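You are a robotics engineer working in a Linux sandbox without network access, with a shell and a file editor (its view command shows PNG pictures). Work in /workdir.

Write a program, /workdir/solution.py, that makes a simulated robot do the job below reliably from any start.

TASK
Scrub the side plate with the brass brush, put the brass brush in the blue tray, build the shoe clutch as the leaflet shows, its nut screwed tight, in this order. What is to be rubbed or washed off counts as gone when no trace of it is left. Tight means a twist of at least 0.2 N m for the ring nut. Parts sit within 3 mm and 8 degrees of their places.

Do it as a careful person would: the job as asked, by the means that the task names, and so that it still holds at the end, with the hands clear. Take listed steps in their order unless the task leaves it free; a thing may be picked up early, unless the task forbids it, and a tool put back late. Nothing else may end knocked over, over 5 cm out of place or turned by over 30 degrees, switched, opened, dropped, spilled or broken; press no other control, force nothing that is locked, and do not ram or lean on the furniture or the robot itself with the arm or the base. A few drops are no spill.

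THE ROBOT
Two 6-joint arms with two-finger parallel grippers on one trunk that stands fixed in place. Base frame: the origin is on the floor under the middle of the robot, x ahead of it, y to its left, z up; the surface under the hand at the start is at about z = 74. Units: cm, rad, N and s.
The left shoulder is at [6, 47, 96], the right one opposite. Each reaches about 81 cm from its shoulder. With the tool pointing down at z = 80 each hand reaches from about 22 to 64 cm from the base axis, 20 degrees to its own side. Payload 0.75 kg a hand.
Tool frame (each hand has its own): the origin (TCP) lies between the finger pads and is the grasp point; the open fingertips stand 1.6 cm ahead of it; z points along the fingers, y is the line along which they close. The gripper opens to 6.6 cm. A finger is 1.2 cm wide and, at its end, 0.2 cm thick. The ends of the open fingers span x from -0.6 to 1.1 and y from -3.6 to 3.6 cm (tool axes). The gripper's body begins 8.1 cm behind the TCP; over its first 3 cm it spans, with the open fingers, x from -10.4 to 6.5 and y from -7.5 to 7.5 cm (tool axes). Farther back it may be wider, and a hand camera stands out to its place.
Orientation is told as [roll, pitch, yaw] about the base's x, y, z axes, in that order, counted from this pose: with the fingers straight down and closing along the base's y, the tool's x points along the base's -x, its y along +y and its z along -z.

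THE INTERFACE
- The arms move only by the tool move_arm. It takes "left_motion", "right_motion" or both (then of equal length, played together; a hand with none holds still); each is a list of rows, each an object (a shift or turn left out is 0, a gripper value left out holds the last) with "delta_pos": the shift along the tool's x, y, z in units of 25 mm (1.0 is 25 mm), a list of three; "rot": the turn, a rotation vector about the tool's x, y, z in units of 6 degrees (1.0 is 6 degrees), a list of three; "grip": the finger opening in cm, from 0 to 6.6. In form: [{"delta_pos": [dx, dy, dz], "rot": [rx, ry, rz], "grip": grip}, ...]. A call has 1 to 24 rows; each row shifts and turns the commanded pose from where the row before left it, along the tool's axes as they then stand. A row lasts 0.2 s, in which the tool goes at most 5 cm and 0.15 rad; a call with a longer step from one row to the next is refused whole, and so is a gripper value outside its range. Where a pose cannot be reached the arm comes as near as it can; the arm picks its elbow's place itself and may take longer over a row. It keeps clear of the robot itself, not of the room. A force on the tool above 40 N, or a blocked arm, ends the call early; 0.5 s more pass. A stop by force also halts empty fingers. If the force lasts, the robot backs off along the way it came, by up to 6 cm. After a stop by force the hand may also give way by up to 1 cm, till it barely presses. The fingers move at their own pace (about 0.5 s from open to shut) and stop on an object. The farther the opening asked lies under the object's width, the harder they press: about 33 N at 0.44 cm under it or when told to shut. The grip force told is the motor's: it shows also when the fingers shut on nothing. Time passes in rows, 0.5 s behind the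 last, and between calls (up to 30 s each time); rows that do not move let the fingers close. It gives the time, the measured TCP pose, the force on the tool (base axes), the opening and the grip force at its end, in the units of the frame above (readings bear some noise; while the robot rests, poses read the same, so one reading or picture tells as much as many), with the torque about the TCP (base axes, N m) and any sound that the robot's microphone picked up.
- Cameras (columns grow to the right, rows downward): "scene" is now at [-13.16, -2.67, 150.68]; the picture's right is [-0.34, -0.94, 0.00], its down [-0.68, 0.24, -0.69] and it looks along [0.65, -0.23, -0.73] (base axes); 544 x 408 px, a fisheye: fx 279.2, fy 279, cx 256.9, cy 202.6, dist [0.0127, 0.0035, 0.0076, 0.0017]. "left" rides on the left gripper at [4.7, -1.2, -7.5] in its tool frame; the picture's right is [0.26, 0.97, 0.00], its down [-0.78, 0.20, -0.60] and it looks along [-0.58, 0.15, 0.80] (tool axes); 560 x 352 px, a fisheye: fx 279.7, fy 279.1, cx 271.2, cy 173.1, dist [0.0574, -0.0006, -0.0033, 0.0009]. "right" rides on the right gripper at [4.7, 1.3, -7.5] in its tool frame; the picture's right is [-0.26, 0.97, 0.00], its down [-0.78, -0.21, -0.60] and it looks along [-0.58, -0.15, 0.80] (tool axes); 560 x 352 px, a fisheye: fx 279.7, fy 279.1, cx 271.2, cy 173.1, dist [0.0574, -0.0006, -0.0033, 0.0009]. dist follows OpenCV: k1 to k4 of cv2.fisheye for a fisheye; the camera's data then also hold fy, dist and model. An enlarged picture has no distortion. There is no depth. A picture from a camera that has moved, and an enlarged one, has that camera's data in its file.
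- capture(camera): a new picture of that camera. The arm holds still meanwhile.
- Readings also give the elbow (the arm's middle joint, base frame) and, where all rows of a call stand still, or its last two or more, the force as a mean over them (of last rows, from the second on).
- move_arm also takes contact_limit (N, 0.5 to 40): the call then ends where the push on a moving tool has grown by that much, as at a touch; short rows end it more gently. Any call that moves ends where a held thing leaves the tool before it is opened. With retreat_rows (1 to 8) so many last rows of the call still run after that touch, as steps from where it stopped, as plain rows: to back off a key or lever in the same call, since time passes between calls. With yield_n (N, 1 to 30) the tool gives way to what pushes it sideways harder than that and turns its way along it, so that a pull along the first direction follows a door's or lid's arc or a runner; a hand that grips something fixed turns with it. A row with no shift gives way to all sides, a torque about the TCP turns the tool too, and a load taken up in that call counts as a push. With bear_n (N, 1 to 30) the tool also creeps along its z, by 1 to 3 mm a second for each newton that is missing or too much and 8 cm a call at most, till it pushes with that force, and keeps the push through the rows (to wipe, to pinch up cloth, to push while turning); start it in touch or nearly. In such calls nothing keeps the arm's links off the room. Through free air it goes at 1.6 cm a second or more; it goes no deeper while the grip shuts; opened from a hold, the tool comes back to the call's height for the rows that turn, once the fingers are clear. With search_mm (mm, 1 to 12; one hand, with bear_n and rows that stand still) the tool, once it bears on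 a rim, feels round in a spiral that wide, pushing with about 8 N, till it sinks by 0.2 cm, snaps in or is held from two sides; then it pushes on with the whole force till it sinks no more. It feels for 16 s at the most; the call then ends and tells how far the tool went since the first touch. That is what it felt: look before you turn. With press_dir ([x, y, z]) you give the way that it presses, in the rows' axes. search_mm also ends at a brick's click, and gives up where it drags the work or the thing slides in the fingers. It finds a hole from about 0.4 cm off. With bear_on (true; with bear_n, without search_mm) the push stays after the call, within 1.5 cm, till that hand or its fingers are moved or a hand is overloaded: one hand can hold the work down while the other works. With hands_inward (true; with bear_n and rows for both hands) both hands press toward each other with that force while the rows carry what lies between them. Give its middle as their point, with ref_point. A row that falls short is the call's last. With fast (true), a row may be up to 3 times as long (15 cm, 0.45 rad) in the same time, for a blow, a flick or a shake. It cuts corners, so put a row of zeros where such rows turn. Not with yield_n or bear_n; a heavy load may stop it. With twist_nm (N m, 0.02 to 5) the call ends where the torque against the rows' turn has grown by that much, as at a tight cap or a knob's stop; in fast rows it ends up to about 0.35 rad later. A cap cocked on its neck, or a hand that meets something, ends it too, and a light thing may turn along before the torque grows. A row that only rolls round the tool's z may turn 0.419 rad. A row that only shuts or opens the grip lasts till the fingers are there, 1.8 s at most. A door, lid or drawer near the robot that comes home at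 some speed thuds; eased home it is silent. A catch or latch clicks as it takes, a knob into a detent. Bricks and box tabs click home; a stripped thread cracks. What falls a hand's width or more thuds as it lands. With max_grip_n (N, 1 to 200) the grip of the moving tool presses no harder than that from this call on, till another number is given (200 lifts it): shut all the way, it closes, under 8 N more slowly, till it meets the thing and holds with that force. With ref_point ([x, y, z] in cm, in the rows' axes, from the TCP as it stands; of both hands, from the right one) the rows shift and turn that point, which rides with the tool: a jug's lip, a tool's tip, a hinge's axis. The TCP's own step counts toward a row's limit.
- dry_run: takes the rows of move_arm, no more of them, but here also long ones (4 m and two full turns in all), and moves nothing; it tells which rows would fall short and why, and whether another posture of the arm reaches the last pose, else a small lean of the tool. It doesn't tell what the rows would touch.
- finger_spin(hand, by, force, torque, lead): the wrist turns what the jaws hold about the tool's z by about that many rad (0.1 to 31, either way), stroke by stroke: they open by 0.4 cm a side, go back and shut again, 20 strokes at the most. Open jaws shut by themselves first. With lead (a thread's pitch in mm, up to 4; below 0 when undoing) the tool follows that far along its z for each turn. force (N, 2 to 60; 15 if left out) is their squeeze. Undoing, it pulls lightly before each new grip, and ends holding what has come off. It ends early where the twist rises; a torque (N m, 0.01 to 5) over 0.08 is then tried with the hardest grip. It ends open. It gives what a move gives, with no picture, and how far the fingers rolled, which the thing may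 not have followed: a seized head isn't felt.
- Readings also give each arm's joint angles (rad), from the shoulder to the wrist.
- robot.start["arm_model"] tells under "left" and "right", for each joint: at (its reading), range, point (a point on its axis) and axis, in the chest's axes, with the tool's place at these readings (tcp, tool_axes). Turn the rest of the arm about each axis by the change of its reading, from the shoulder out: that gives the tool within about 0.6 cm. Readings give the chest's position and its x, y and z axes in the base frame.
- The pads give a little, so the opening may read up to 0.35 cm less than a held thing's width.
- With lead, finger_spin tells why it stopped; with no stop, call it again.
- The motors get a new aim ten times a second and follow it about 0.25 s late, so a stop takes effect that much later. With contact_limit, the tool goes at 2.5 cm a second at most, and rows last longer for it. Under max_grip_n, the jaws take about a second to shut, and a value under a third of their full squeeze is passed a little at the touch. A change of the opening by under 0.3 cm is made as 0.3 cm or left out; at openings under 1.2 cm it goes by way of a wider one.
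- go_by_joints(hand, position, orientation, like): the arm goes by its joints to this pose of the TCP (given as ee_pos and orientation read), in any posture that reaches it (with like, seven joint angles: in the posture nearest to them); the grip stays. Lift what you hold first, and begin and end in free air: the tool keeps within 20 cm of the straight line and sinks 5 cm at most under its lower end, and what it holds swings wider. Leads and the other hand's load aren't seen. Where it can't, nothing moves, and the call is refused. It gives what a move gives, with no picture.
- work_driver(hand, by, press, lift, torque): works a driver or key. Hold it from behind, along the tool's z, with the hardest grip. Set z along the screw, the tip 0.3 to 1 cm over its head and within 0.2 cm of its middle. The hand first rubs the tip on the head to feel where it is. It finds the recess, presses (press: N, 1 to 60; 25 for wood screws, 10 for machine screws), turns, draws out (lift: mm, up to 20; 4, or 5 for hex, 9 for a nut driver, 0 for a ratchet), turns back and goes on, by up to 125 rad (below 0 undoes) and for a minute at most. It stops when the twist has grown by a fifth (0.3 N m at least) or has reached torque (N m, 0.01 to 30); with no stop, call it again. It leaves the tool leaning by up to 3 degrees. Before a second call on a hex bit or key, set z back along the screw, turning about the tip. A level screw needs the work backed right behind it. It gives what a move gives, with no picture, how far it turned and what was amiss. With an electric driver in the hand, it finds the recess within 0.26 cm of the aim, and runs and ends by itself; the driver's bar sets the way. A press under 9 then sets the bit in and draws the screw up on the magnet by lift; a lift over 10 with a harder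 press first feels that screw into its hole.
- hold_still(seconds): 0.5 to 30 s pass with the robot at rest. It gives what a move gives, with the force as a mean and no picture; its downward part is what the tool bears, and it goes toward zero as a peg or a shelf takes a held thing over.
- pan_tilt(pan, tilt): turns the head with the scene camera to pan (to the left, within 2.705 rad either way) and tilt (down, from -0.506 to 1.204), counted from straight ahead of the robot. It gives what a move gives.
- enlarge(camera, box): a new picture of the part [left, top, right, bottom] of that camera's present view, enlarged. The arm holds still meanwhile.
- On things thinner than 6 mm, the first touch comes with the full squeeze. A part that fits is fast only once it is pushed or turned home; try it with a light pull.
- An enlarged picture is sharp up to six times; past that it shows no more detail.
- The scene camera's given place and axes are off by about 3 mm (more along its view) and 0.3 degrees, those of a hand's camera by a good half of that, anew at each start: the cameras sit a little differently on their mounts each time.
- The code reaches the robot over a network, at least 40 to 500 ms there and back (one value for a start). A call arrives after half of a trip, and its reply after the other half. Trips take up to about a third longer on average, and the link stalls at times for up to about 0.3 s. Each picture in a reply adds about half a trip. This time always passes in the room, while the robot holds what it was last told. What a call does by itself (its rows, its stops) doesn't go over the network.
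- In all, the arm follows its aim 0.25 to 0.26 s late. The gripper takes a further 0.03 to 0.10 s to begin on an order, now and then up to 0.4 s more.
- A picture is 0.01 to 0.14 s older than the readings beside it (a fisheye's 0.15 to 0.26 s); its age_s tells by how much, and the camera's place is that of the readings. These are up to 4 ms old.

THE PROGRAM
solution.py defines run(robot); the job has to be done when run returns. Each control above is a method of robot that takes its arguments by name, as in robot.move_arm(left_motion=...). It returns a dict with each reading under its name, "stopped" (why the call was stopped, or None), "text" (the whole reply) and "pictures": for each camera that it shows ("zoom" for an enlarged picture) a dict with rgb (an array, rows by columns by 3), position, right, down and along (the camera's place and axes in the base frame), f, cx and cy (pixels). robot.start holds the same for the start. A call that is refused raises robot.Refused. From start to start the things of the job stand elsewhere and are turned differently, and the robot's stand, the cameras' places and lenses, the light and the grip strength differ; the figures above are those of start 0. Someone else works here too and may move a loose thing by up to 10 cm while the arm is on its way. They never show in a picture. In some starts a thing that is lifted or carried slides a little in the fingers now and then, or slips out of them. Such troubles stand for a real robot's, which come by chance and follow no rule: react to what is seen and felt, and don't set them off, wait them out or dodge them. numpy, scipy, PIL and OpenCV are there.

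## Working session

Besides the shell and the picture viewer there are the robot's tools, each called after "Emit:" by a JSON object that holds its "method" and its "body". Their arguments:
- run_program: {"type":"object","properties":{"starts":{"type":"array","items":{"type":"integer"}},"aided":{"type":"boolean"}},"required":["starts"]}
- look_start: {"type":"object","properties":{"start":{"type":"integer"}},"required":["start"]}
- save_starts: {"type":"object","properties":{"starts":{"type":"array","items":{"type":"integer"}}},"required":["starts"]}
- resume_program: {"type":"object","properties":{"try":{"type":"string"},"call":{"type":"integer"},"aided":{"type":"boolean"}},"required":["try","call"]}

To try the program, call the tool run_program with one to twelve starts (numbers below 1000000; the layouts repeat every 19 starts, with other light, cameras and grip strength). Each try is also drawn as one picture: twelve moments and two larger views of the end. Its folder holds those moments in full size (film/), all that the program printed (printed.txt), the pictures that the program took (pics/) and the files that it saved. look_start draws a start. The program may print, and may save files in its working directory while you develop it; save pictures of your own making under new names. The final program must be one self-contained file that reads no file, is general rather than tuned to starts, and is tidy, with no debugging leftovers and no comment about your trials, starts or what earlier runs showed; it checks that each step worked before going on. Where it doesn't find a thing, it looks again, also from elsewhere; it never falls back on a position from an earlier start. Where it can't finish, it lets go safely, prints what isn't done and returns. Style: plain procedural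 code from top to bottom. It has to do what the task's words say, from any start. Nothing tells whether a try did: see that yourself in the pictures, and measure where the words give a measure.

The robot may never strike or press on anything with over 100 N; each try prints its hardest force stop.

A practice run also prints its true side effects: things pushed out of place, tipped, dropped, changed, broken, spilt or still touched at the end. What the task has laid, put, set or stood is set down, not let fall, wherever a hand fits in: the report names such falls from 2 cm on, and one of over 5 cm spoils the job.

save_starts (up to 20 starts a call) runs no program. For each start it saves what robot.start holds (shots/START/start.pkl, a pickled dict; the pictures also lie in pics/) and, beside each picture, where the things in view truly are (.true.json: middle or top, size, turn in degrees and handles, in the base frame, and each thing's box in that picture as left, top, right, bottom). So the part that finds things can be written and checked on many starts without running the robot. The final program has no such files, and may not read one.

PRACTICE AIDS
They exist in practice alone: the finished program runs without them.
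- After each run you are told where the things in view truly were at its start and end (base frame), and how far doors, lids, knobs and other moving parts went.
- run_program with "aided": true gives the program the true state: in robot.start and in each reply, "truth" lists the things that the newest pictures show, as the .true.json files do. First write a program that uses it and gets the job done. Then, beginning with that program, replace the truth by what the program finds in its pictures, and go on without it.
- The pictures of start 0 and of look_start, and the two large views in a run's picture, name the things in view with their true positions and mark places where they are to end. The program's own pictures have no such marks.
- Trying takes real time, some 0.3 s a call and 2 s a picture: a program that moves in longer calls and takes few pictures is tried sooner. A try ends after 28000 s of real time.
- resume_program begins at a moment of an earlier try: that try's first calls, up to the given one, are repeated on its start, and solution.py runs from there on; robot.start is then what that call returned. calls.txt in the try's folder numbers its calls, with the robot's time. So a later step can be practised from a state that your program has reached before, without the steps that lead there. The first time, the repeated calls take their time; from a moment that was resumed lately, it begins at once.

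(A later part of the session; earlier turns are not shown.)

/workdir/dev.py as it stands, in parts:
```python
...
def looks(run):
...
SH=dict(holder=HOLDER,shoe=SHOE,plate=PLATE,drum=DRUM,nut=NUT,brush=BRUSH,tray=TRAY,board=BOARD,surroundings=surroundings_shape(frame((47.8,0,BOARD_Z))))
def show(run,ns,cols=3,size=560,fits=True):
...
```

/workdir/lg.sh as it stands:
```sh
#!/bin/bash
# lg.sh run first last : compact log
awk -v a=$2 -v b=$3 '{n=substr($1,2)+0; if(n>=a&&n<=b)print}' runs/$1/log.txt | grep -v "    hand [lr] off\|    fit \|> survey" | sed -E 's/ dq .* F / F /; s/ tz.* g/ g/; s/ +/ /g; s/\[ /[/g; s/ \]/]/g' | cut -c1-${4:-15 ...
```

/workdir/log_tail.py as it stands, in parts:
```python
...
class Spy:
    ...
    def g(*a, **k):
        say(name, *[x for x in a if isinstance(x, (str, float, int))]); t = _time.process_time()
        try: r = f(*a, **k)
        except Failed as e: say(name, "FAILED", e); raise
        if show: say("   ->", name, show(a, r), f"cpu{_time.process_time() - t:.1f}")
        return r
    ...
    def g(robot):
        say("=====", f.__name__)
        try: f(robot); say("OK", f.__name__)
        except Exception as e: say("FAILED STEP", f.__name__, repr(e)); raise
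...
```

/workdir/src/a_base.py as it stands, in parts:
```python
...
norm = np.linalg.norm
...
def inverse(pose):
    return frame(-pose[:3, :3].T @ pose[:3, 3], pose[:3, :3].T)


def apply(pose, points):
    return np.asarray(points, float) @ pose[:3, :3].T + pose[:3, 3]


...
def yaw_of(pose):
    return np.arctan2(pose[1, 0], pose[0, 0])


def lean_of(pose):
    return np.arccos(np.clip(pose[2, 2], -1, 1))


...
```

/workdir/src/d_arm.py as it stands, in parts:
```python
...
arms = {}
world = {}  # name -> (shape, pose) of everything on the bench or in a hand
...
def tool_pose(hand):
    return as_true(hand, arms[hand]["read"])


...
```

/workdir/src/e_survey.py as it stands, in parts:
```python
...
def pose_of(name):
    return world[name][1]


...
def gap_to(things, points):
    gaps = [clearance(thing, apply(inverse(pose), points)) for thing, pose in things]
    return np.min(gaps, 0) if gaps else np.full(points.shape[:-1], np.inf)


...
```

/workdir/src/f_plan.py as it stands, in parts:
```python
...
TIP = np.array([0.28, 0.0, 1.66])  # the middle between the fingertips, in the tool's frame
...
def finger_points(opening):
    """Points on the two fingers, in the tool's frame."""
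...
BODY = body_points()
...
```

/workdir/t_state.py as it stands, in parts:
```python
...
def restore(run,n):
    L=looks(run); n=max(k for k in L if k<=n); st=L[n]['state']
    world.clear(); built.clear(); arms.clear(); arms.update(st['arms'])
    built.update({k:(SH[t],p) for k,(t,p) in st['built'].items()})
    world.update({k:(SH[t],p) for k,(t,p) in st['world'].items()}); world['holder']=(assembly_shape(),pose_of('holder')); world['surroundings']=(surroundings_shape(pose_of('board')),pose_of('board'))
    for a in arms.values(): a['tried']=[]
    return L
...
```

```bash
cd /workdir && ./lg.sh 017_start92 361 402 175 | grep -v "! move" | head -60; cat > t_rub.py <<'EOF'
from dev import *
run=sys.argv[1]; L=looks(run); a,b=int(sys.argv[2]),int(sys.argv[3])
for n in sorted(L):
    if a<=n<=b:
        r=L[n]; T={t['name'][:10]:t for t in r['truth'] if 'centre' in t}
        p=next((t for k,t in T.items() if k.startswith('side')),None); h=next((t for k,t in T.items() if k.startswith('drive')),None)
        w=r['state']['world']; s=''
        if 'plate' in w:
            P=inverse(w['holder'][1])@w['plate'][1]; s=f"belief {P[:3,3]} yaw {np.degrees(yaw_of(P)):.1f} lean {np.degrees(lean_of(P)):.1f}"
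        if p: print(n,r['camera'],'plate',p['centre'],p.get('yaw'),p.get('tilt'),'holder',h and (h['centre'],h.get('yaw')),s)
EOF
python3 t_rub.py 017_start92 350 470
```

```text
[361 551] find_on_holder plate
[361 551] fit_above
[361 551] -> fit_above None cpu0.8
[362 551] ===== fit_next_part
[362 551] fit_plate
[362 551] rub_plate_home
[362 551] reach_for left plate
[363 558] move l 13 to [53.01 5.71 86.1] by [24.95 -38.45 -11.92] err [0.19 0.12 -1.09] F [-13. 8. 2.] w6.59 e0.96 s6 g0.1 
[365 560] move l 2 to [52.93 4.36 84.18] by [-0.27 -1.48 0.39] err [-0.31 0.18 0.09] F [-14. 10. 2.] w6.59 e0.95 s6 g0.1 
[367 562] move l 2 to [53.35 3.17 82.35] by [0.74 -1.36 -1.93] err [0.35 -0.02 0.17] F [-14. 11. 2.] w6.59 e0.85 s8 g0.0 
[369 564] move l 1 to [53.4 3.22 82.35] by [-0.31 0.07 -0.19] err [0.22 -0.11 0.3] F [16. -12. -4.] w6.59 e0.85 s8 g0.1 
[371 566] move l 1 to [53.39 3.22 82.35] by [-0.23 0.1 -0.29] err [0.23 -0.07 0.3] F [13. -10. -4.] w6.59 e0.85 s8 g0.1 
[373 568] move l 2 to [53.36 3.23 81.6] by [-0.26 0.09 -1.07] err [0.33 -0.1 0.47] F [6. -4. 9.] w6.59 e0.86 s8 g0.1 
[376 585] move l 72 to [52.53 2.91 81.67] by [-1.16 -0.22 -0.4] err [0.17 -0.2 0.26] F [6. -5. 6.] w6.59 e0.96 s7 g0.0 
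[376 585] let_go left 0
[378 587] move l 3 to [51.75 4.42 85.32] by [-0.95 1.71 3.41] err [0.13 0. 0.1] F [15. -12. -5.] w6.59 e1.05 s5 g0.2 
[378 587] check_seat left plate
[379 587] misfit z4.80 [0.21 -0.23 -0.25] [0.63 0.37 0.23] [-0.06 0.41 0.43] r [-1.5 6.5 -6.7]
[379 587] check_seat FAILED the plate lies 0.7 cm beside and 0.4 cm above its seat
[379 587] rub_plate_home FAILED the plate lies 0.7 cm beside and 0.4 cm above its seat
[379 587] fit_plate FAILED the plate lies 0.7 cm beside and 0.4 cm above its seat
[379 587] FAILED STEP fit_next_part Failed('the plate lies 0.7 cm beside and 0.4 cm above its seat')
[379 587] free_hand left
[379 587] let_go left 0.8
[381 591] move l 3 to [50.89 6.16 88.85] by [-0.94 1.7 3.41] err [0.21 -0.02 0.26] F [14. -11. -4.] w6.59 e1.12 s4 g0.0 
[381 591] free_hand right
[382 594] move l 13 to [28. 44. 98.] by [-23.1 37.86 8.89] err [-0.13 -0.05 0.25] F [9. -0. 2.] w6.59 e2.01 s-30 g0.0 
[382 594] survey
[385 594] find_on_holder plate
[385 594] fit_above
[385 594] -> fit_above None cpu0.8
[386 594] ===== fit_next_part
[386 594] fit_plate
[386 594] rub_plate_home
[386 594] reach_for left plate
[387 602] move l 17 to [50.47 3.73 86.08] by [22.51 -40.5 -12.39] err [-0.21 -0.42 -0.9] F [2. -3. 5.] w6.59 e1.02 s5 g0.0 
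[389 605] move l 2 to [52.03 4.32 84.31] by [1.77 1.02 -1.85] err [0.36 -0.06 0.16] F [-11. 14. 2.] w6.59 e0.99 s6 g0.0 
[391 607] move l 2 to [53.45 4.15 82.62] by [1.05 -0.12 -1.85] err [-0.22 0.05 -0.03] F [-11. 11. 4.] w6.59 e0.95 s7 g0.0 
[393 609] move l 2 to [53.45 4.14 81.87] by [0.23 -0.05 -0.75] err [0.07 -0.16 0.54] F [-9. 10. 6.] w6.59 e0.93 s7 g0.1 
[397 626] move l 72 to [53.09 3.69 82.01] by [-0.44 -0.29 -0.4] err [-0.12 -0.2 0.44] F [15. -19. -4.] w6.59 e0.82 s7 g0.1 
[397 626] let_go left 0
[399 629] move l 3 to [50.71 3.48 85.62] by [-2.26 -0.02 3.18] err [-0.34 0.05 -0.12] F [13. -17. -5.] w6.59 e0.92 s6 g0.0 
[399 629] check_seat left plate
[400 629] misfit z4.80 [0.29 0.19 -0.53] [0.57 0.54 0.27] [0.17 0.56 0.33] r [-0.3 9.1 -3.9]
[400 629] check_seat FAILED the plate lies 0.8 cm beside and 0.3 cm above its seat
[400 629] rub_plate_home FAILED the plate lies 0.8 cm beside and 0.3 cm above its seat
[400 629] fit_plate FAILED the plate lies 0.8 cm beside and 0.3 cm above its seat
[400 629] FAILED STEP fit_next_part Failed('the plate lies 0.8 cm beside and 0.3 cm above its seat')
[400 629] free_hand left
[400 629] let_go left 0.8
[402 633] move l 3 to [48.1 3.53 88.71] by [-2.25 -0.05 3.18] err [-0.28 0.07 0.13] F [12. -16. -4.] w6.59 e0.99 s4 g0.0 
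[402 633] free_hand right
350 left plate [53.4, 3.1, 82.6] -121.0 10 holder ([53.3, 3.0, 80.1], -90.0) belief [0.04 0.21 7.38] yaw 0.0 lean 9.8
352 left plate [53.3, 3.4, 81.7] -131.0 10 holder ([53.3, 3.0, 80.1], -90.0) belief [-0.01  0.35  6.49] yaw -10.0 lean 10.1
355 left plate [53.3, 3.4, 80.9] -131.0 0 holder ([53.3, 3.0, 80.1], -90.0) 
359 scene plate [53.3, 3.4, 80.9] -131.0 0 holder None 
360 scene plate [53.3, 3.4, 80.9] -131.0 0 holder None 
361 scene plate [53.3, 3.4, 80.9] -131.0 0 holder None 
362 scene plate [53.3, 3.4, 80.9] -131.0 0 holder None belief [0.77 0.29 4.85] yaw -10.8 lean 1.0
364 left plate [53.3, 3.4, 80.9] -131.0 0 holder ([53.3, 3.0, 80.1], -90.0) belief [0.77 0.29 4.85] yaw -10.8 lean 1.0
366 left plate [53.3, 3.4, 80.9] -131.0 0 holder ([53.3, 3.0, 80.1], -90.0) belief [0.17 0.08 4.85] yaw -10.8 lean 0.8
368 left plate [53.3, 3.4, 80.9] -131.0 0 holder ([53.3, 3.0, 80.1], -90.0) belief [0.21 0.06 4.85] yaw -10.8 lean 0.6
370 left plate [53.3, 3.4, 80.9] -131.0 0 holder ([53.3, 3.0, 80.1], -90.0) belief [0.25 0.11 4.85] yaw -10.8 lean 0.7
372 left plate [53.3, 3.4, 80.9] -131.0 0 holder ([53.3, 3.0, 80.1], -90.0) belief [0.25 0.11 4.85] yaw -10.7 lean 0.6
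379 left plate [53.4, 3.5, 80.7] -127.0 7 holder ([53.3, 3.0, 80.1], -90.0) 
383 scene plate [53.4, 3.5, 80.7] -127.0 7 holder None 
384 scene plate [53.4, 3.5, 80.7] -127.0 7 holder None 
385 scene plate [53.4, 3.5, 80.7] -127.0 7 holder None 
386 scene plate [53.4, 3.5, 80.7] -127.0 7 holder None belief [0.35 0.4  5.18] yaw -8.0 lean 7.4
388 left plate [53.4, 3.5, 80.7] -127.0 7 holder ([53.3, 3.0, 80.1], -90.0) belief [0.35 0.4  5.18] yaw -8.0 lean 7.4
390 left plate [53.4, 3.5, 80.7] -127.0 7 holder ([53.3, 3.0, 80.1], -90.0) belief [0.48 1.31 5.18] yaw -6.5 lean 7.1
392 left plate [53.4, 3.5, 80.7] -127.0 7 holder ([53.3, 3.0, 80.1], -90.0) belief [0.5  1.32 5.18] yaw -6.6 lean 7.1
400 left plate [53.5, 3.3, 80.7] -126.0 7 holder ([53.4, 3.0, 80.1], -90.0) 
404 scene plate [53.5, 3.3, 80.7] -126.0 7 holder None 
405 scene plate [53.5, 3.3, 80.7] -126.0 7 holder None 
406 scene plate [53.5, 3.3, 80.7] -126.0 7 holder None 
407 scene plate [53.5, 3.3, 80.7] -126.0 7 holder None belief [0.43 0.28 5.17] yaw -6.9 lean 7.3
410 left plate [53.5, 3.3, 80.7] -126.0 7 holder ([53.4, 3.0, 80.1], -90.0) belief [0.43 0.28 5.17] yaw -6.9 lean 7.3
412 left plate [53.5, 3.3, 80.7] -126.0 7 holder ([53.4, 3.0, 80.1], -90.0) belief [0.57 1.39 5.17] yaw -5.3 lean 7.0
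414 left plate [53.5, 3.3, 80.7] -126.0 7 holder ([53.4, 3.0, 80.1], -90.0) belief [0.58 1.39 5.17] yaw -5.1 lean 6.9
422 left plate [53.5, 3.3, 80.7] -126.0 7 holder ([53.4, 3.0, 80.1], -90.0) 
426 scene plate [53.5, 3.3, 80.7] -126.0 7 holder None 
427 scene plate [53.5, 3.3, 80.7] -126.0 7 holder None 
428 scene plate [53.5, 3.3, 80.7] -126.0 7 holder None 
429 scene plate [53.5, 3.3, 80.7] -126.0 7 holder None belief [0.42 0.28 5.18] yaw -6.9 lean 7.3
431 right plate [53.5, 3.3, 80.7] -126.0 7 holder ([53.4, 3.0, 80.1], -90.0) belief [0.42 0.28 5.18] yaw -6.9 lean 7.3
433 right plate [53.5, 3.3, 80.7] -126.0 7 holder ([53.4, 3.0, 80.1], -90.0) belief [0.6  0.5  5.18] yaw -6.8 lean 5.4
435 right plate [53.5, 3.3, 80.7] -126.0 7 holder ([53.4, 3.0, 80.1], -90.0) belief [0.65 0.52 5.18] yaw -6.8 lean 5.2
437 right plate [53.5, 3.3, 80.7] -126.0 7 holder ([53.4, 3.0, 80.1], -90.0) belief [0.6  0.49 5.18] yaw -6.6 lean 5.2
439 right plate [53.5, 3.3, 80.7] -126.0 7 holder ([53.4, 3.0, 80.1], -90.0) belief [0.62 0.48 5.18] yaw -6.8 lean 5.3
446 right plate [53.5, 3.4, 80.7] -126.0 7 holder ([53.4, 3.0, 80.1], -90.0) 
450 scene plate [53.5, 3.4, 80.7] -126.0 7 holder None 
451 scene plate [53.5, 3.4, 80.7] -126.0 7 holder None 
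452 scene plate [53.5, 3.4, 80.7] -126.0 7 holder None 
453 scene plate [53.5, 3.4, 80.7] -126.0 7 holder None belief [0.42 0.3  5.18] yaw -7.0 lean 7.3
455 left plate [53.5, 3.4, 80.7] -126.0 7 holder ([53.4, 3.0, 80.1], -90.0) belief [0.42 0.3  5.18] yaw -7.0 lean 7.3
457 left plate [53.5, 3.4, 80.7] -126.0 7 holder ([53.4, 3.0, 80.1], -90.0) belief [0.56 0.71 5.18] yaw -6.6 lean 7.7
459 left plate [53.5, 3.4, 80.7] -126.0 7 holder ([53.4, 3.0, 80.1], -90.0) belief [0.61 0.79 5.18] yaw -6.7 lean 7.8
461 left plate [53.5, 3.4, 80.7] -126.0 7 holder ([53.4, 3.0, 80.1], -90.0) belief [0.65 0.79 5.18] yaw -6.7 lean 7.8
469 left plate [53.4, 3.5, 80.7] -128.0 8 holder ([53.4, 3.0, 80.1], -90.0) 
```

```bash
cd /workdir && grep -n "FAILED STEP\|plan_move [a-z]* merit\|-> plan_move\|-> plan_hand\|-> take\|=====" runs/017_start85/log.txt | cut -c1-190 | head -60
```

```text
5:[11 7] ===== scrub_plate
7:[12 7]    -> plan_move left merit -4.17 p11>p5 to [35.54  7.56 77.35] yaw 0 goal True cpu0.2
9:[12 7]    -> plan_hand_over merit -0.20 right at [36.81  6.71 85.63] goal False cpu0.6
31:[23 26]    -> take w 1.22 of 1.3 in hand d [-0.06  0.07 -0.17] r [-21.4  -0.3  -5.3] cpu1.4
62:[43 60]    -> plan_move left merit 0.96 p5>p5 to [36.12 25.96 73.56] yaw -150 goal False cpu0.5
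83:[55 76]    -> take w 1.5 of 1.6 in hand d [-0.   -0.01 -0.05] r [ 0.   0.4 -0. ] cpu1.8
92:[62 90]    -> plan_move left merit 1.45 p10>p5 to [35.54  7.56 77.35] yaw 0 goal True cpu0.0
113:[74 106]    -> take w 1.22 of 1.3 in hand d [-0.01  0.08  0.02] r [0.  0.8 0.2] cpu1.3
301:[195 343] ===== stow_brush
318:[213 365] ===== fit_next_part
321:[213 365]    -> plan_move right merit 1.23 p40>p40 to [53.21 -6.98 79.1 ] yaw 120 goal True cpu0.3
342:[223 380] FAILED STEP fit_next_part Failed('the fingers do not get around the shoe 3')
350:[233 386] ===== fit_next_part
353:[233 386]    -> plan_move right merit 0.91 p41>p40 to [53.22 -6.97 79.1 ] yaw -120 goal True cpu1.4
373:[246 404]    -> take w 2.57 of 2.6 in hand d [-0.25  0.07 -0.  ] r [-4.6 -0.   0.3] cpu0.7
421:[271 432] ===== fit_next_part
424:[271 432]    -> plan_move right merit 0.96 p40>p40 to [53.26 -6.92 79.1 ] yaw 120 goal True cpu0.2
441:[282 446]    -> take w 2.52 of 2.6 in hand d [-0.03 -0.04  0.07] r [ 3.5 -0.  -2.5] cpu0.6
532:[316 484] FAILED STEP fit_next_part Failed('the shoe 1 is not where it was seen')
545:[325 491] ===== fit_next_part
548:[325 491]    -> plan_move right merit 0.94 p40>p40 to [53.43 -6.79 79.1 ] yaw 119 goal True cpu0.9
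562:[334 504]    -> take w 2.53 of 2.6 in hand d [-0.15 -0.05  0.05] r [ 3.8 -0.1 -0.4] cpu0.4
732:[398 578] FAILED STEP fit_next_part Failed('the shoe 2 is not where it was seen')
750:[406 585] ===== fit_next_part
758:[407 585]    -> plan_move right merit -1.25 p35f>p33f to [53.58 -6.7  79.1 ] yaw 120 goal True cpu0.6
760:[407 585]    -> plan_hand_over merit -9.00  cpu0.4
762:[407 585] FAILED STEP fit_next_part Failed('no hand can take the shoe 1 where it is to go')
777:[412 585] ===== fit_next_part
780:[412 585]    -> plan_move left merit -4.90 p34>p33 to [53.58 -6.7  79.1 ] yaw -0 goal True cpu0.5
782:[412 585]    -> plan_hand_over merit -9.00  cpu0.4
784:[412 585] FAILED STEP fit_next_part Failed('no hand can take the shoe 1 where it is to go')
799:[417 585] ===== fit_next_part
802:[417 585]    -> plan_move left merit -4.80 p34>p33 to [53.58 -6.7  79.1 ] yaw -0 goal True cpu0.6
804:[417 585]    -> plan_hand_over merit -9.00  cpu0.4
806:[417 585] FAILED STEP fit_next_part Failed('no hand can take the shoe 2 where it is to go')
821:[422 585] ===== fit_next_part
824:[422 585]    -> plan_move left merit -4.80 p34>p33 to [53.58 -6.7  79.1 ] yaw -0 goal True cpu0.6
826:[422 585]    -> plan_hand_over merit -9.00  cpu0.4
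828:[422 585] FAILED STEP fit_next_part Failed('no hand can take the shoe 2 where it is to go')
843:[427 585] ===== fit_next_part
846:[427 585]    -> plan_move left merit -4.79 p34>p33 to [53.58 -6.7  79.1 ] yaw -0 goal True cpu0.6
848:[427 585]    -> plan_hand_over merit -9.00  cpu0.4
850:[427 585] FAILED STEP fit_next_part Failed('no hand can take the shoe 2 where it is to go')
865:[432 585] ===== fit_next_part
868:[432 585]    -> plan_move left merit -4.89 p34>p33 to [53.58 -6.7  79.1 ] yaw -0 goal True cpu0.5
870:[432 585]    -> plan_hand_over merit -9.00  cpu0.3
872:[432 585] FAILED STEP fit_next_part Failed('no hand can take the shoe 1 where it is to go')
887:[437 585] ===== fit_next_part
890:[437 585]    -> plan_move left merit -4.89 p34>p33 to [53.58 -6.7  79.1 ] yaw -0 goal True cpu0.5
892:[437 585]    -> plan_hand_over merit -9.00  cpu0.3
894:[437 585] FAILED STEP fit_next_part Failed('no hand can take the shoe 1 where it is to go')
909:[442 585] ===== fit_next_part
912:[442 585]    -> plan_move left merit -4.81 p34>p33 to [53.58 -6.7  79.1 ] yaw -0 goal True cpu0.4
914:[442 585]    -> plan_hand_over merit -9.00  cpu0.3
916:[442 585] FAILED STEP fit_next_part Failed('no hand can take the shoe 2 where it is to go')
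931:[447 585] ===== fit_next_part
934:[447 585]    -> plan_move left merit -4.88 p34>p33 to [53.58 -6.7  79.1 ] yaw -0 goal True cpu0.6
936:[447 585]    -> plan_hand_over merit -9.00  cpu0.4
938:[447 585] FAILED STEP fit_next_part Failed('no hand can take the shoe 1 where it is to go')
953:[452 585] ===== fit_next_part
```

View /workdir/runs/017_start85/film.png

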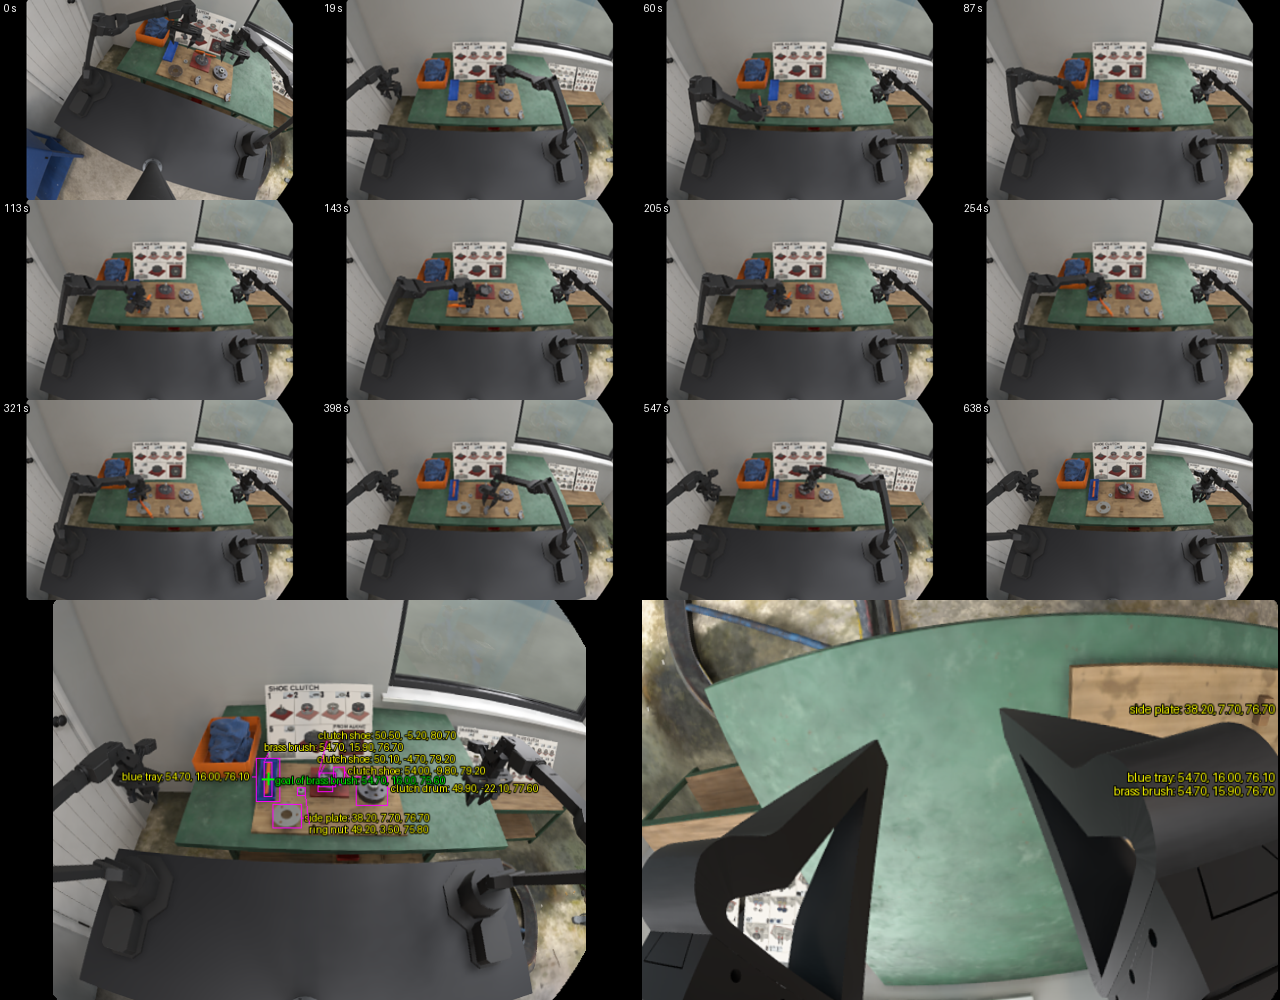

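```bash
cd /workdir && ./lg.sh 017_start85 282 326 165 | grep -v "! move" | head -90
```

```text
[282 446] -> take w 2.52 of 2.6 in hand d [-0.03 -0.04 0.07] r [3.5 -0. -2.5] cpu0.6
[282 446] approach_holder right
[283 451] move r 15 to [48.05 -10.5 87.12] by [12.98 11.1 6.94] err [-0.4 0.36 -0.61] F [-11. -5. 1.] w2.52 e1.43 s-1 g32.9 
[285 453] move r 3 to [49.65 -6.52 84.53] by [2.66 3.79 -1.25] err [0.01 0.06 0.07] F [-9. -6. 2.] w2.52 e1.24 s2 g33.2 
[286 453] slip_over right 5.6 0.7 0.07
[287 456] move r 5 to [49.66 -6.52 83.64] by [0.03 -0.06 -1.05] err [0.16 0.06 0.22] F [-7. -5. 3.] w2.52 e1.24 s2 g32.9 
[288 456] misfit z6.00 [0.17 0.12 0.27] [0.17 0.12 0.23] r [0.2 -0.7 -0.]
[289 458] move r 5 to [49.66 -6.52 83.64] by [-0.14 -0.11 -0.23] err [-0.04 -0.09 -0.1] F [-10. -6. 3.] w2.52 e1.24 s2 g33.0 
[290 458] misfit z6.00 [-0.04 -0.14 -0.12] [-0.04 -0.14 -0.1] r [-0.3 -0. 0.]
[291 460] move r 5 to [49.66 -6.52 83.64] by [0.04 0.13 0.11] err [0.04 0.03 -0.05] F [-9. -6. 4.] w2.52 e1.24 s2 g33.3 
[292 460] misfit z6.00 [0. 0.05 -0.03] [0. 0.05 -0.03] r [0.1 0.5 0.]
[292 460] sink right
[293 462] move r 3 to [49.68 -6.48 82.57] by [0. 0. -1.04] err [0.01 -0.07 0.46] F [-7. -7. 10.] w2.52 e1.24 s2 g32.5 
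[294 462] misfit z4.90 [0.01 0.04 0.58] [0.06 0.02 0.47] r [1.3 -0.9 0.7]
[295 464] move r 3 to [49.68 -6.5 82.25] by [-0.01 0.04 -0.79] err [0.04 -0.11 0.6] F [-16. -12. 9.] w2.52 e1.23 s2 g33.0 
[296 464] misfit z4.90 [0.04 -0.01 0.92] [0.14 -0.01 0.31] r [7.4 -4.4 1.2]
[297 465] move r 1 to [49.73 -6.61 83.35] by [0. 0. 0.5] err [-0.31 0.27 0.01] F [6. 4. -10.] w2.50 e1.23 s2 g33.0 
[298 467] move r 6 to [49.8 -6.29 83.5] by [0.38 0.05 0.14] err [-0.04 -0.1 -0.07] F [-4. -3. 2.] w2.50 e1.09 s4 g32.9 
[299 467] misfit z6.00 [0.27 -0.22 -0.05] [0.26 -0.21 -0.12] r [1.1 -0.1 -0.1]
[300 470] move r 5 to [49.77 -6.3 83.62] by [-0.26 0.26 0.1] err [-0.04 0.12 0.03] F [1. 1. 3.] w2.50 e1.07 s4 g33.0 
[301 470] misfit z6.00 [-0.05 0.1 -0.05] [-0.04 0.09 -0.04] r [-0.2 0. 0.2]
[302 472] move r 6 to [49.77 -6.3 83.62] by [0.04 -0.1 0.04] err [-0. -0.06 -0.15] F [-5. -4. 2.] w2.50 e1.08 s4 g32.9 
[303 472] misfit z6.00 [0.03 -0.03 -0.1] [0.01 -0.02 -0.1] r [-0. -0.1 -0.3]
[303 472] sink right
[304 474] move r 3 to [49.78 -6.32 82.51] by [0. 0. -1.] err [-0.03 0.02 0.24] F [2. 0. 3.] w2.50 e1.08 s4 g32.7 
[305 474] misfit z4.90 [-0.05 -0.04 0.2] [-0.05 -0.04 0.21] r [-0.1 -0.1 -0.]
[305 474] sink right
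[306 476] move r 4 to [49.72 -6.34 81.51] by [0. 0. -1.21] err [0.08 0.02 1.14] F [-9. -9. 16.] w2.48 e1.09 s4 g32.9 
[307 476] misfit z3.90 [-0.02 -0.01 1.18] [-0.02 -0.01 1.15] r [0.2 -0.4 0.1]
[308 477] move r 3 to [49.77 -6.3 81.79] by [0.04 0.02 -0.88] err [-0.03 0. 0.9] F [-28. -22. 14.] w2.48 e1.08 s4 g33.3 
[309 477] misfit z3.90 [-0.01 -0. 1.17] [-0.03 0.01 1.15] r [0.2 -0.3 -0.3]
[309 477] sink right
[310 479] move r 4 to [49.74 -6.31 81.5] by [-0. 0. -1.17] err [0.01 0.01 1.17] F [-11. -11. 17.] w2.48 e1.08 s4 g33.2 
[311 479] misfit z3.90 [0.01 0. 1.15] [-0.01 0.01 1.12] r [0.1 -0.7 -0.2]
[312 481] move r 3 to [49.77 -6.31 81.78] by [0.03 -0. -0.86] err [-0.06 -0.01 0.93] F [-24. -16. 12.] w2.48 e1.06 s4 g33.2 
[313 481] misfit z3.90 [-0.01 -0.01 1.14] [-0.05 0.01 1.12] r [-0.2 -1. -0.6]
[313 481] misfit z3.90 [-0.01 -0.01 1.14] [-0.05 0.01 1.12] r [-0.2 -1. -0.6]
[313 481] let_go right 0.7
[315 484] move r 3 to [49.16 -7.57 86.01] by [-0.23 -1.75 3.52] err [0.05 0.05 0.21] F [13. 10. -7.] w3.18 e1.10 s3 g0.0 
[315 484] check_seat right shoe 1
[316 484] check_seat FAILED the shoe 1 is not where it was seen
[316 484] fit_shoe FAILED the shoe 1 is not where it was seen
[316 484] FAILED STEP fit_next_part Failed('the shoe 1 is not where it was seen')
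[316 484] free_hand left
[316 484] free_hand right
[316 484] let_go right 0.8
[318 487] move r 3 to [48.97 -9.38 89.75] by [-0.21 -1.75 3.52] err [0. 0. 0.36] F [14. 10. -4.] w3.98 e1.12 s1 g0.2 
[319 491] move r 12 to [28. -44. 98.] by [-20.98 -34.63 7.9] err [-0.1 -0. 0.57] F [8. -0. 1.] w3.98 e2.01 s-30 g0.0 
[319 491] survey
[322 491] find_on_holder shoe 1
[322 491] fit_above
[322 491] -> fit_above None cpu0.2
[322 491] fit_above
[322 491] -> fit_above None cpu0.1
[325 491] ===== fit_next_part
[325 491] fit_shoe shoe 2
[325 491] plan_move shoe 2 3.0
[325 491] -> plan_move right merit 0.94 p40>p40 to [53.43 -6.79 79.1] yaw 119 goal True cpu0.9
[325 491] take right shoe 2
[325 491] reach_for right shoe 2
[326 498] move r 11 to [29.82 -28.94 81.04] by [1.76 15.14 -17.67] err [0.01 0.44 -0.26] F [1. 1. 5.] w3.98 e2.34 s-26 g0.1 
```

```bash
cd /workdir && cat > t_tr.py <<'EOF'
"""t_tr.py run first last thing-prefix name: truth (relative to holder) against belief"""
from dev import *
run=sys.argv[1]; L=looks(run); a,b=int(sys.argv[2]),int(sys.argv[3]); pre,name=sys.argv[4],sys.argv[5]
for n in sorted(L):
    if a<=n<=b:
        r=L[n]; T=[t for t in r['truth'] if 'centre' in t]
        ps=[t for t in T if t['name'].startswith(pre)]; h=next((t for t in T if t['name'].startswith('drive')),None)
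        w=r['state']['world']; s=''
        if name in w:
            P=w[name][1]; m=apply(P,SH[w[name][0]]['middle']); s=f"belief {m.round(1)} yaw {np.degrees(yaw_of(P)):.1f} lean {np.degrees(lean_of(P)):.1f}"
            ps=sorted(ps,key=lambda t:norm(np.array(t['centre'])-m))[:1]
        print(n,r['camera'][0],*[(p['centre'],p.get('yaw'),p.get('tilt')) for p in ps],'H',h and (h['centre'][:2],h.get('yaw')),s,'|',' '.join(f"{nm}{q:.2f}" for nm,p,q in r['fits']))
EOF
python3 t_tr.py 017_start85 284 326 "clutch shoe" "shoe 1" | cut -c1-200
```

```text
284 r ([47.8, -9.5, 84.1], 121.0, 2) H ([53.4, -7.0], -90.0) belief [48.2 -9.3 84.8] yaw 120.6 lean 0.9 | shoe0.82 holder0.69
286 r ([50.6, -5.7, 83.0], 120.0, 0) H ([53.4, -7.0], -90.0) belief [50.2 -5.6 82.9] yaw 119.8 lean 0.2 | shoe0.86 holder0.71
288 r ([50.7, -5.6, 82.2], 120.0, 1) H ([53.4, -7.0], -90.0) belief [50.4 -5.6 82.2] yaw 119.8 lean 0.4 | shoe0.84 holder0.71
290 r ([50.5, -5.8, 81.8], 120.0, 0) H ([53.4, -7.0], -90.0) belief [50.2 -5.8 81.8] yaw 119.9 lean 0.3 | shoe0.84 holder0.70
292 r ([50.6, -5.7, 81.9], 120.0, 0) H ([53.4, -7.0], -90.0) belief [50.2 -5.6 81.9] yaw 119.7 lean 0.4 | shoe0.83 holder0.71
294 r ([50.6, -5.7, 81.3], 121.0, 2) H ([53.4, -7.0], -90.0) belief [50.2 -5.7 81.3] yaw 120.2 lean 0.2 | shoe0.84 holder0.70
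296 r ([50.6, -5.8, 81.2], 121.0, 7) H ([53.4, -7.0], -90.0) belief [50.2 -5.8 81.2] yaw 120.4 lean 0.4 | shoe0.48 shoe0.54 holder0.72
299 r ([50.7, -5.9, 81.6], 120.0, 1) H ([53.4, -7.0], -90.0) belief [50.2 -5.8 81.9] yaw 120.0 lean 0.3 | shoe0.82 holder0.72
301 r ([50.5, -5.6, 81.8], 120.0, 0) H ([53.4, -7.0], -90.0) belief [50.2 -5.6 82. ] yaw 120.0 lean 0.2 | shoe0.84 holder0.72
303 r ([50.5, -5.8, 81.7], 119.0, 0) H ([53.4, -7.0], -90.0) belief [50.2 -5.7 81.8] yaw 119.6 lean 0.1 | shoe0.83 holder0.73
305 r ([50.5, -5.8, 81.0], 120.0, 0) H ([53.4, -7.0], -90.0) belief [50.2 -5.7 81.1] yaw 119.6 lean 0.1 | shoe0.82 holder0.74
307 r ([50.5, -5.7, 81.0], 120.0, 1) H ([53.4, -7.0], -90.0) belief [50.2 -5.7 81. ] yaw 120.1 lean 0.4 | shoe0.83 holder0.74
309 r ([50.5, -5.7, 81.0], 120.0, 0) H ([53.4, -6.9], -90.0) belief [50.2 -5.7 81. ] yaw 120.1 lean 0.2 | shoe0.82 holder0.74
311 r ([50.5, -5.7, 81.0], 120.0, 1) H ([53.4, -6.9], -90.0) belief [50.2 -5.7 81. ] yaw 120.0 lean 0.5 | shoe0.82 holder0.74
313 r ([50.5, -5.7, 81.0], 119.0, 1) H ([53.4, -6.9], -90.0) belief [50.1 -5.7 81. ] yaw 120.0 lean 0.3 | shoe0.84 holder0.71
316 r ([50.2, -5.2, 80.5], 101.0, 6) ([53.9, -9.8, 79.2], -121.0, 0) ([33.5, -30.3, 75.9], 38.0, 0) H ([53.5, -6.8], -90.0)  | holder0.48 shoe0.18 shoe0.49
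320 s ([50.2, -5.2, 80.5], 101.0, 6) ([53.9, -9.8, 79.2], -121.0, 0) ([33.5, -30.3, 75.9], 38.0, 0) H None  | 
321 s ([50.2, -5.2, 80.5], 101.0, 6) ([53.9, -9.8, 79.2], -121.0, 0) ([33.5, -30.3, 75.9], 38.0, 0) H None  | holder0.70 holder0.70 shoe0.31 shoe0.49 shoe0.57 nut0.78
322 s ([50.2, -5.2, 80.5], 101.0, 6) ([53.9, -9.8, 79.2], -121.0, 0) ([33.5, -30.3, 75.9], 38.0, 0) H None  | tray0.77 tray0.77 brush0.69
323 s ([50.2, -5.2, 80.5], 101.0, 6) ([53.9, -9.8, 79.2], -121.0, 0) ([33.5, -30.3, 75.9], 38.0, 0) H None  | shoe0.90
324 s ([50.2, -5.2, 80.5], 101.0, 6) ([53.9, -9.8, 79.2], -121.0, 0) ([33.5, -30.3, 75.9], 38.0, 0) H None  | plate0.83
325 s ([50.2, -5.2, 80.5], 101.0, 6) ([53.9, -9.8, 79.2], -121.0, 0) ([33.5, -30.3, 75.9], 38.0, 0) H None  | drum0.91
```

```bash
cd /workdir && cat > /tmp/t.py <<'EOF'
import sys; sys.path.insert(0,'/workdir')
from t_state import *
import dev
for n in (294,305,307,311):
    L=restore('017_start85',n+1) 
    T=tool_pose('right'); w=arms['right']['width']; H=pose_of('holder')
    fp=finger_points(w)
    for k in range(2):
        P=apply(T,fp[k]); g=gap_to([world['holder']],P); j=g.argmin(); q=apply(inverse(H),P[j])
        print(n,'finger',k,f"{g[j]:.2f}",'at',q,'r',norm(q[:2]).round(2),'a',np.degrees(np.arctan2(q[1],q[0])).round(),'tool pt',fp[k][j])
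    P=apply(T,BODY); g=gap_to([world['holder']],P); print('   body',g.min().round(2), 'tip in shoe',apply(inverse(arms['right']['in_hand']),TIP), list(built))
show('017_start85',[294,296,307,316,321],cols=3,size=620)
EOF
python3 /tmp/t.py
```

```text
294 finger 0 1.94 at [-4.84  0.74  6.39] r 4.9 a 171.0 tool pt [0.86 1.33 1.16]
294 finger 1 0.20 at [-0.77 -0.17  9.8 ] r 0.79 a -168.0 tool pt [-1.32 -2.85 -1.44]
   body 3.67 tip in shoe [2.76 2.34 0.99] ['shoe 3']
305 finger 0 1.83 at [-4.89  0.8   6.18] r 4.95 a 171.0 tool pt [0.86 1.32 1.16]
305 finger 1 0.06 at [-0.58  0.29  9.34] r 0.65 a 154.0 tool pt [-1.32 -2.84 -1.44]
   body 3.29 tip in shoe [2.75 2.36 0.85] ['shoe 3']
307 finger 0 1.76 at [-4.82  0.77  6.07] r 4.89 a 171.0 tool pt [0.86 1.31 1.16]
307 finger 1 0.03 at [-0.55  0.29  9.25] r 0.62 a 152.0 tool pt [-1.32 -2.83 -1.44]
   body 3.19 tip in shoe [2.75 2.36 0.85] ['shoe 3']
311 finger 0 1.82 at [-4.88  0.79  6.09] r 4.95 a 171.0 tool pt [0.86 1.31 1.16]
311 finger 1 0.09 at [-0.6   0.31  9.26] r 0.67 a 152.0 tool pt [-1.32 -2.83 -1.44]
   body 3.18 tip in shoe [2.75 2.37 0.85] ['shoe 3']
```

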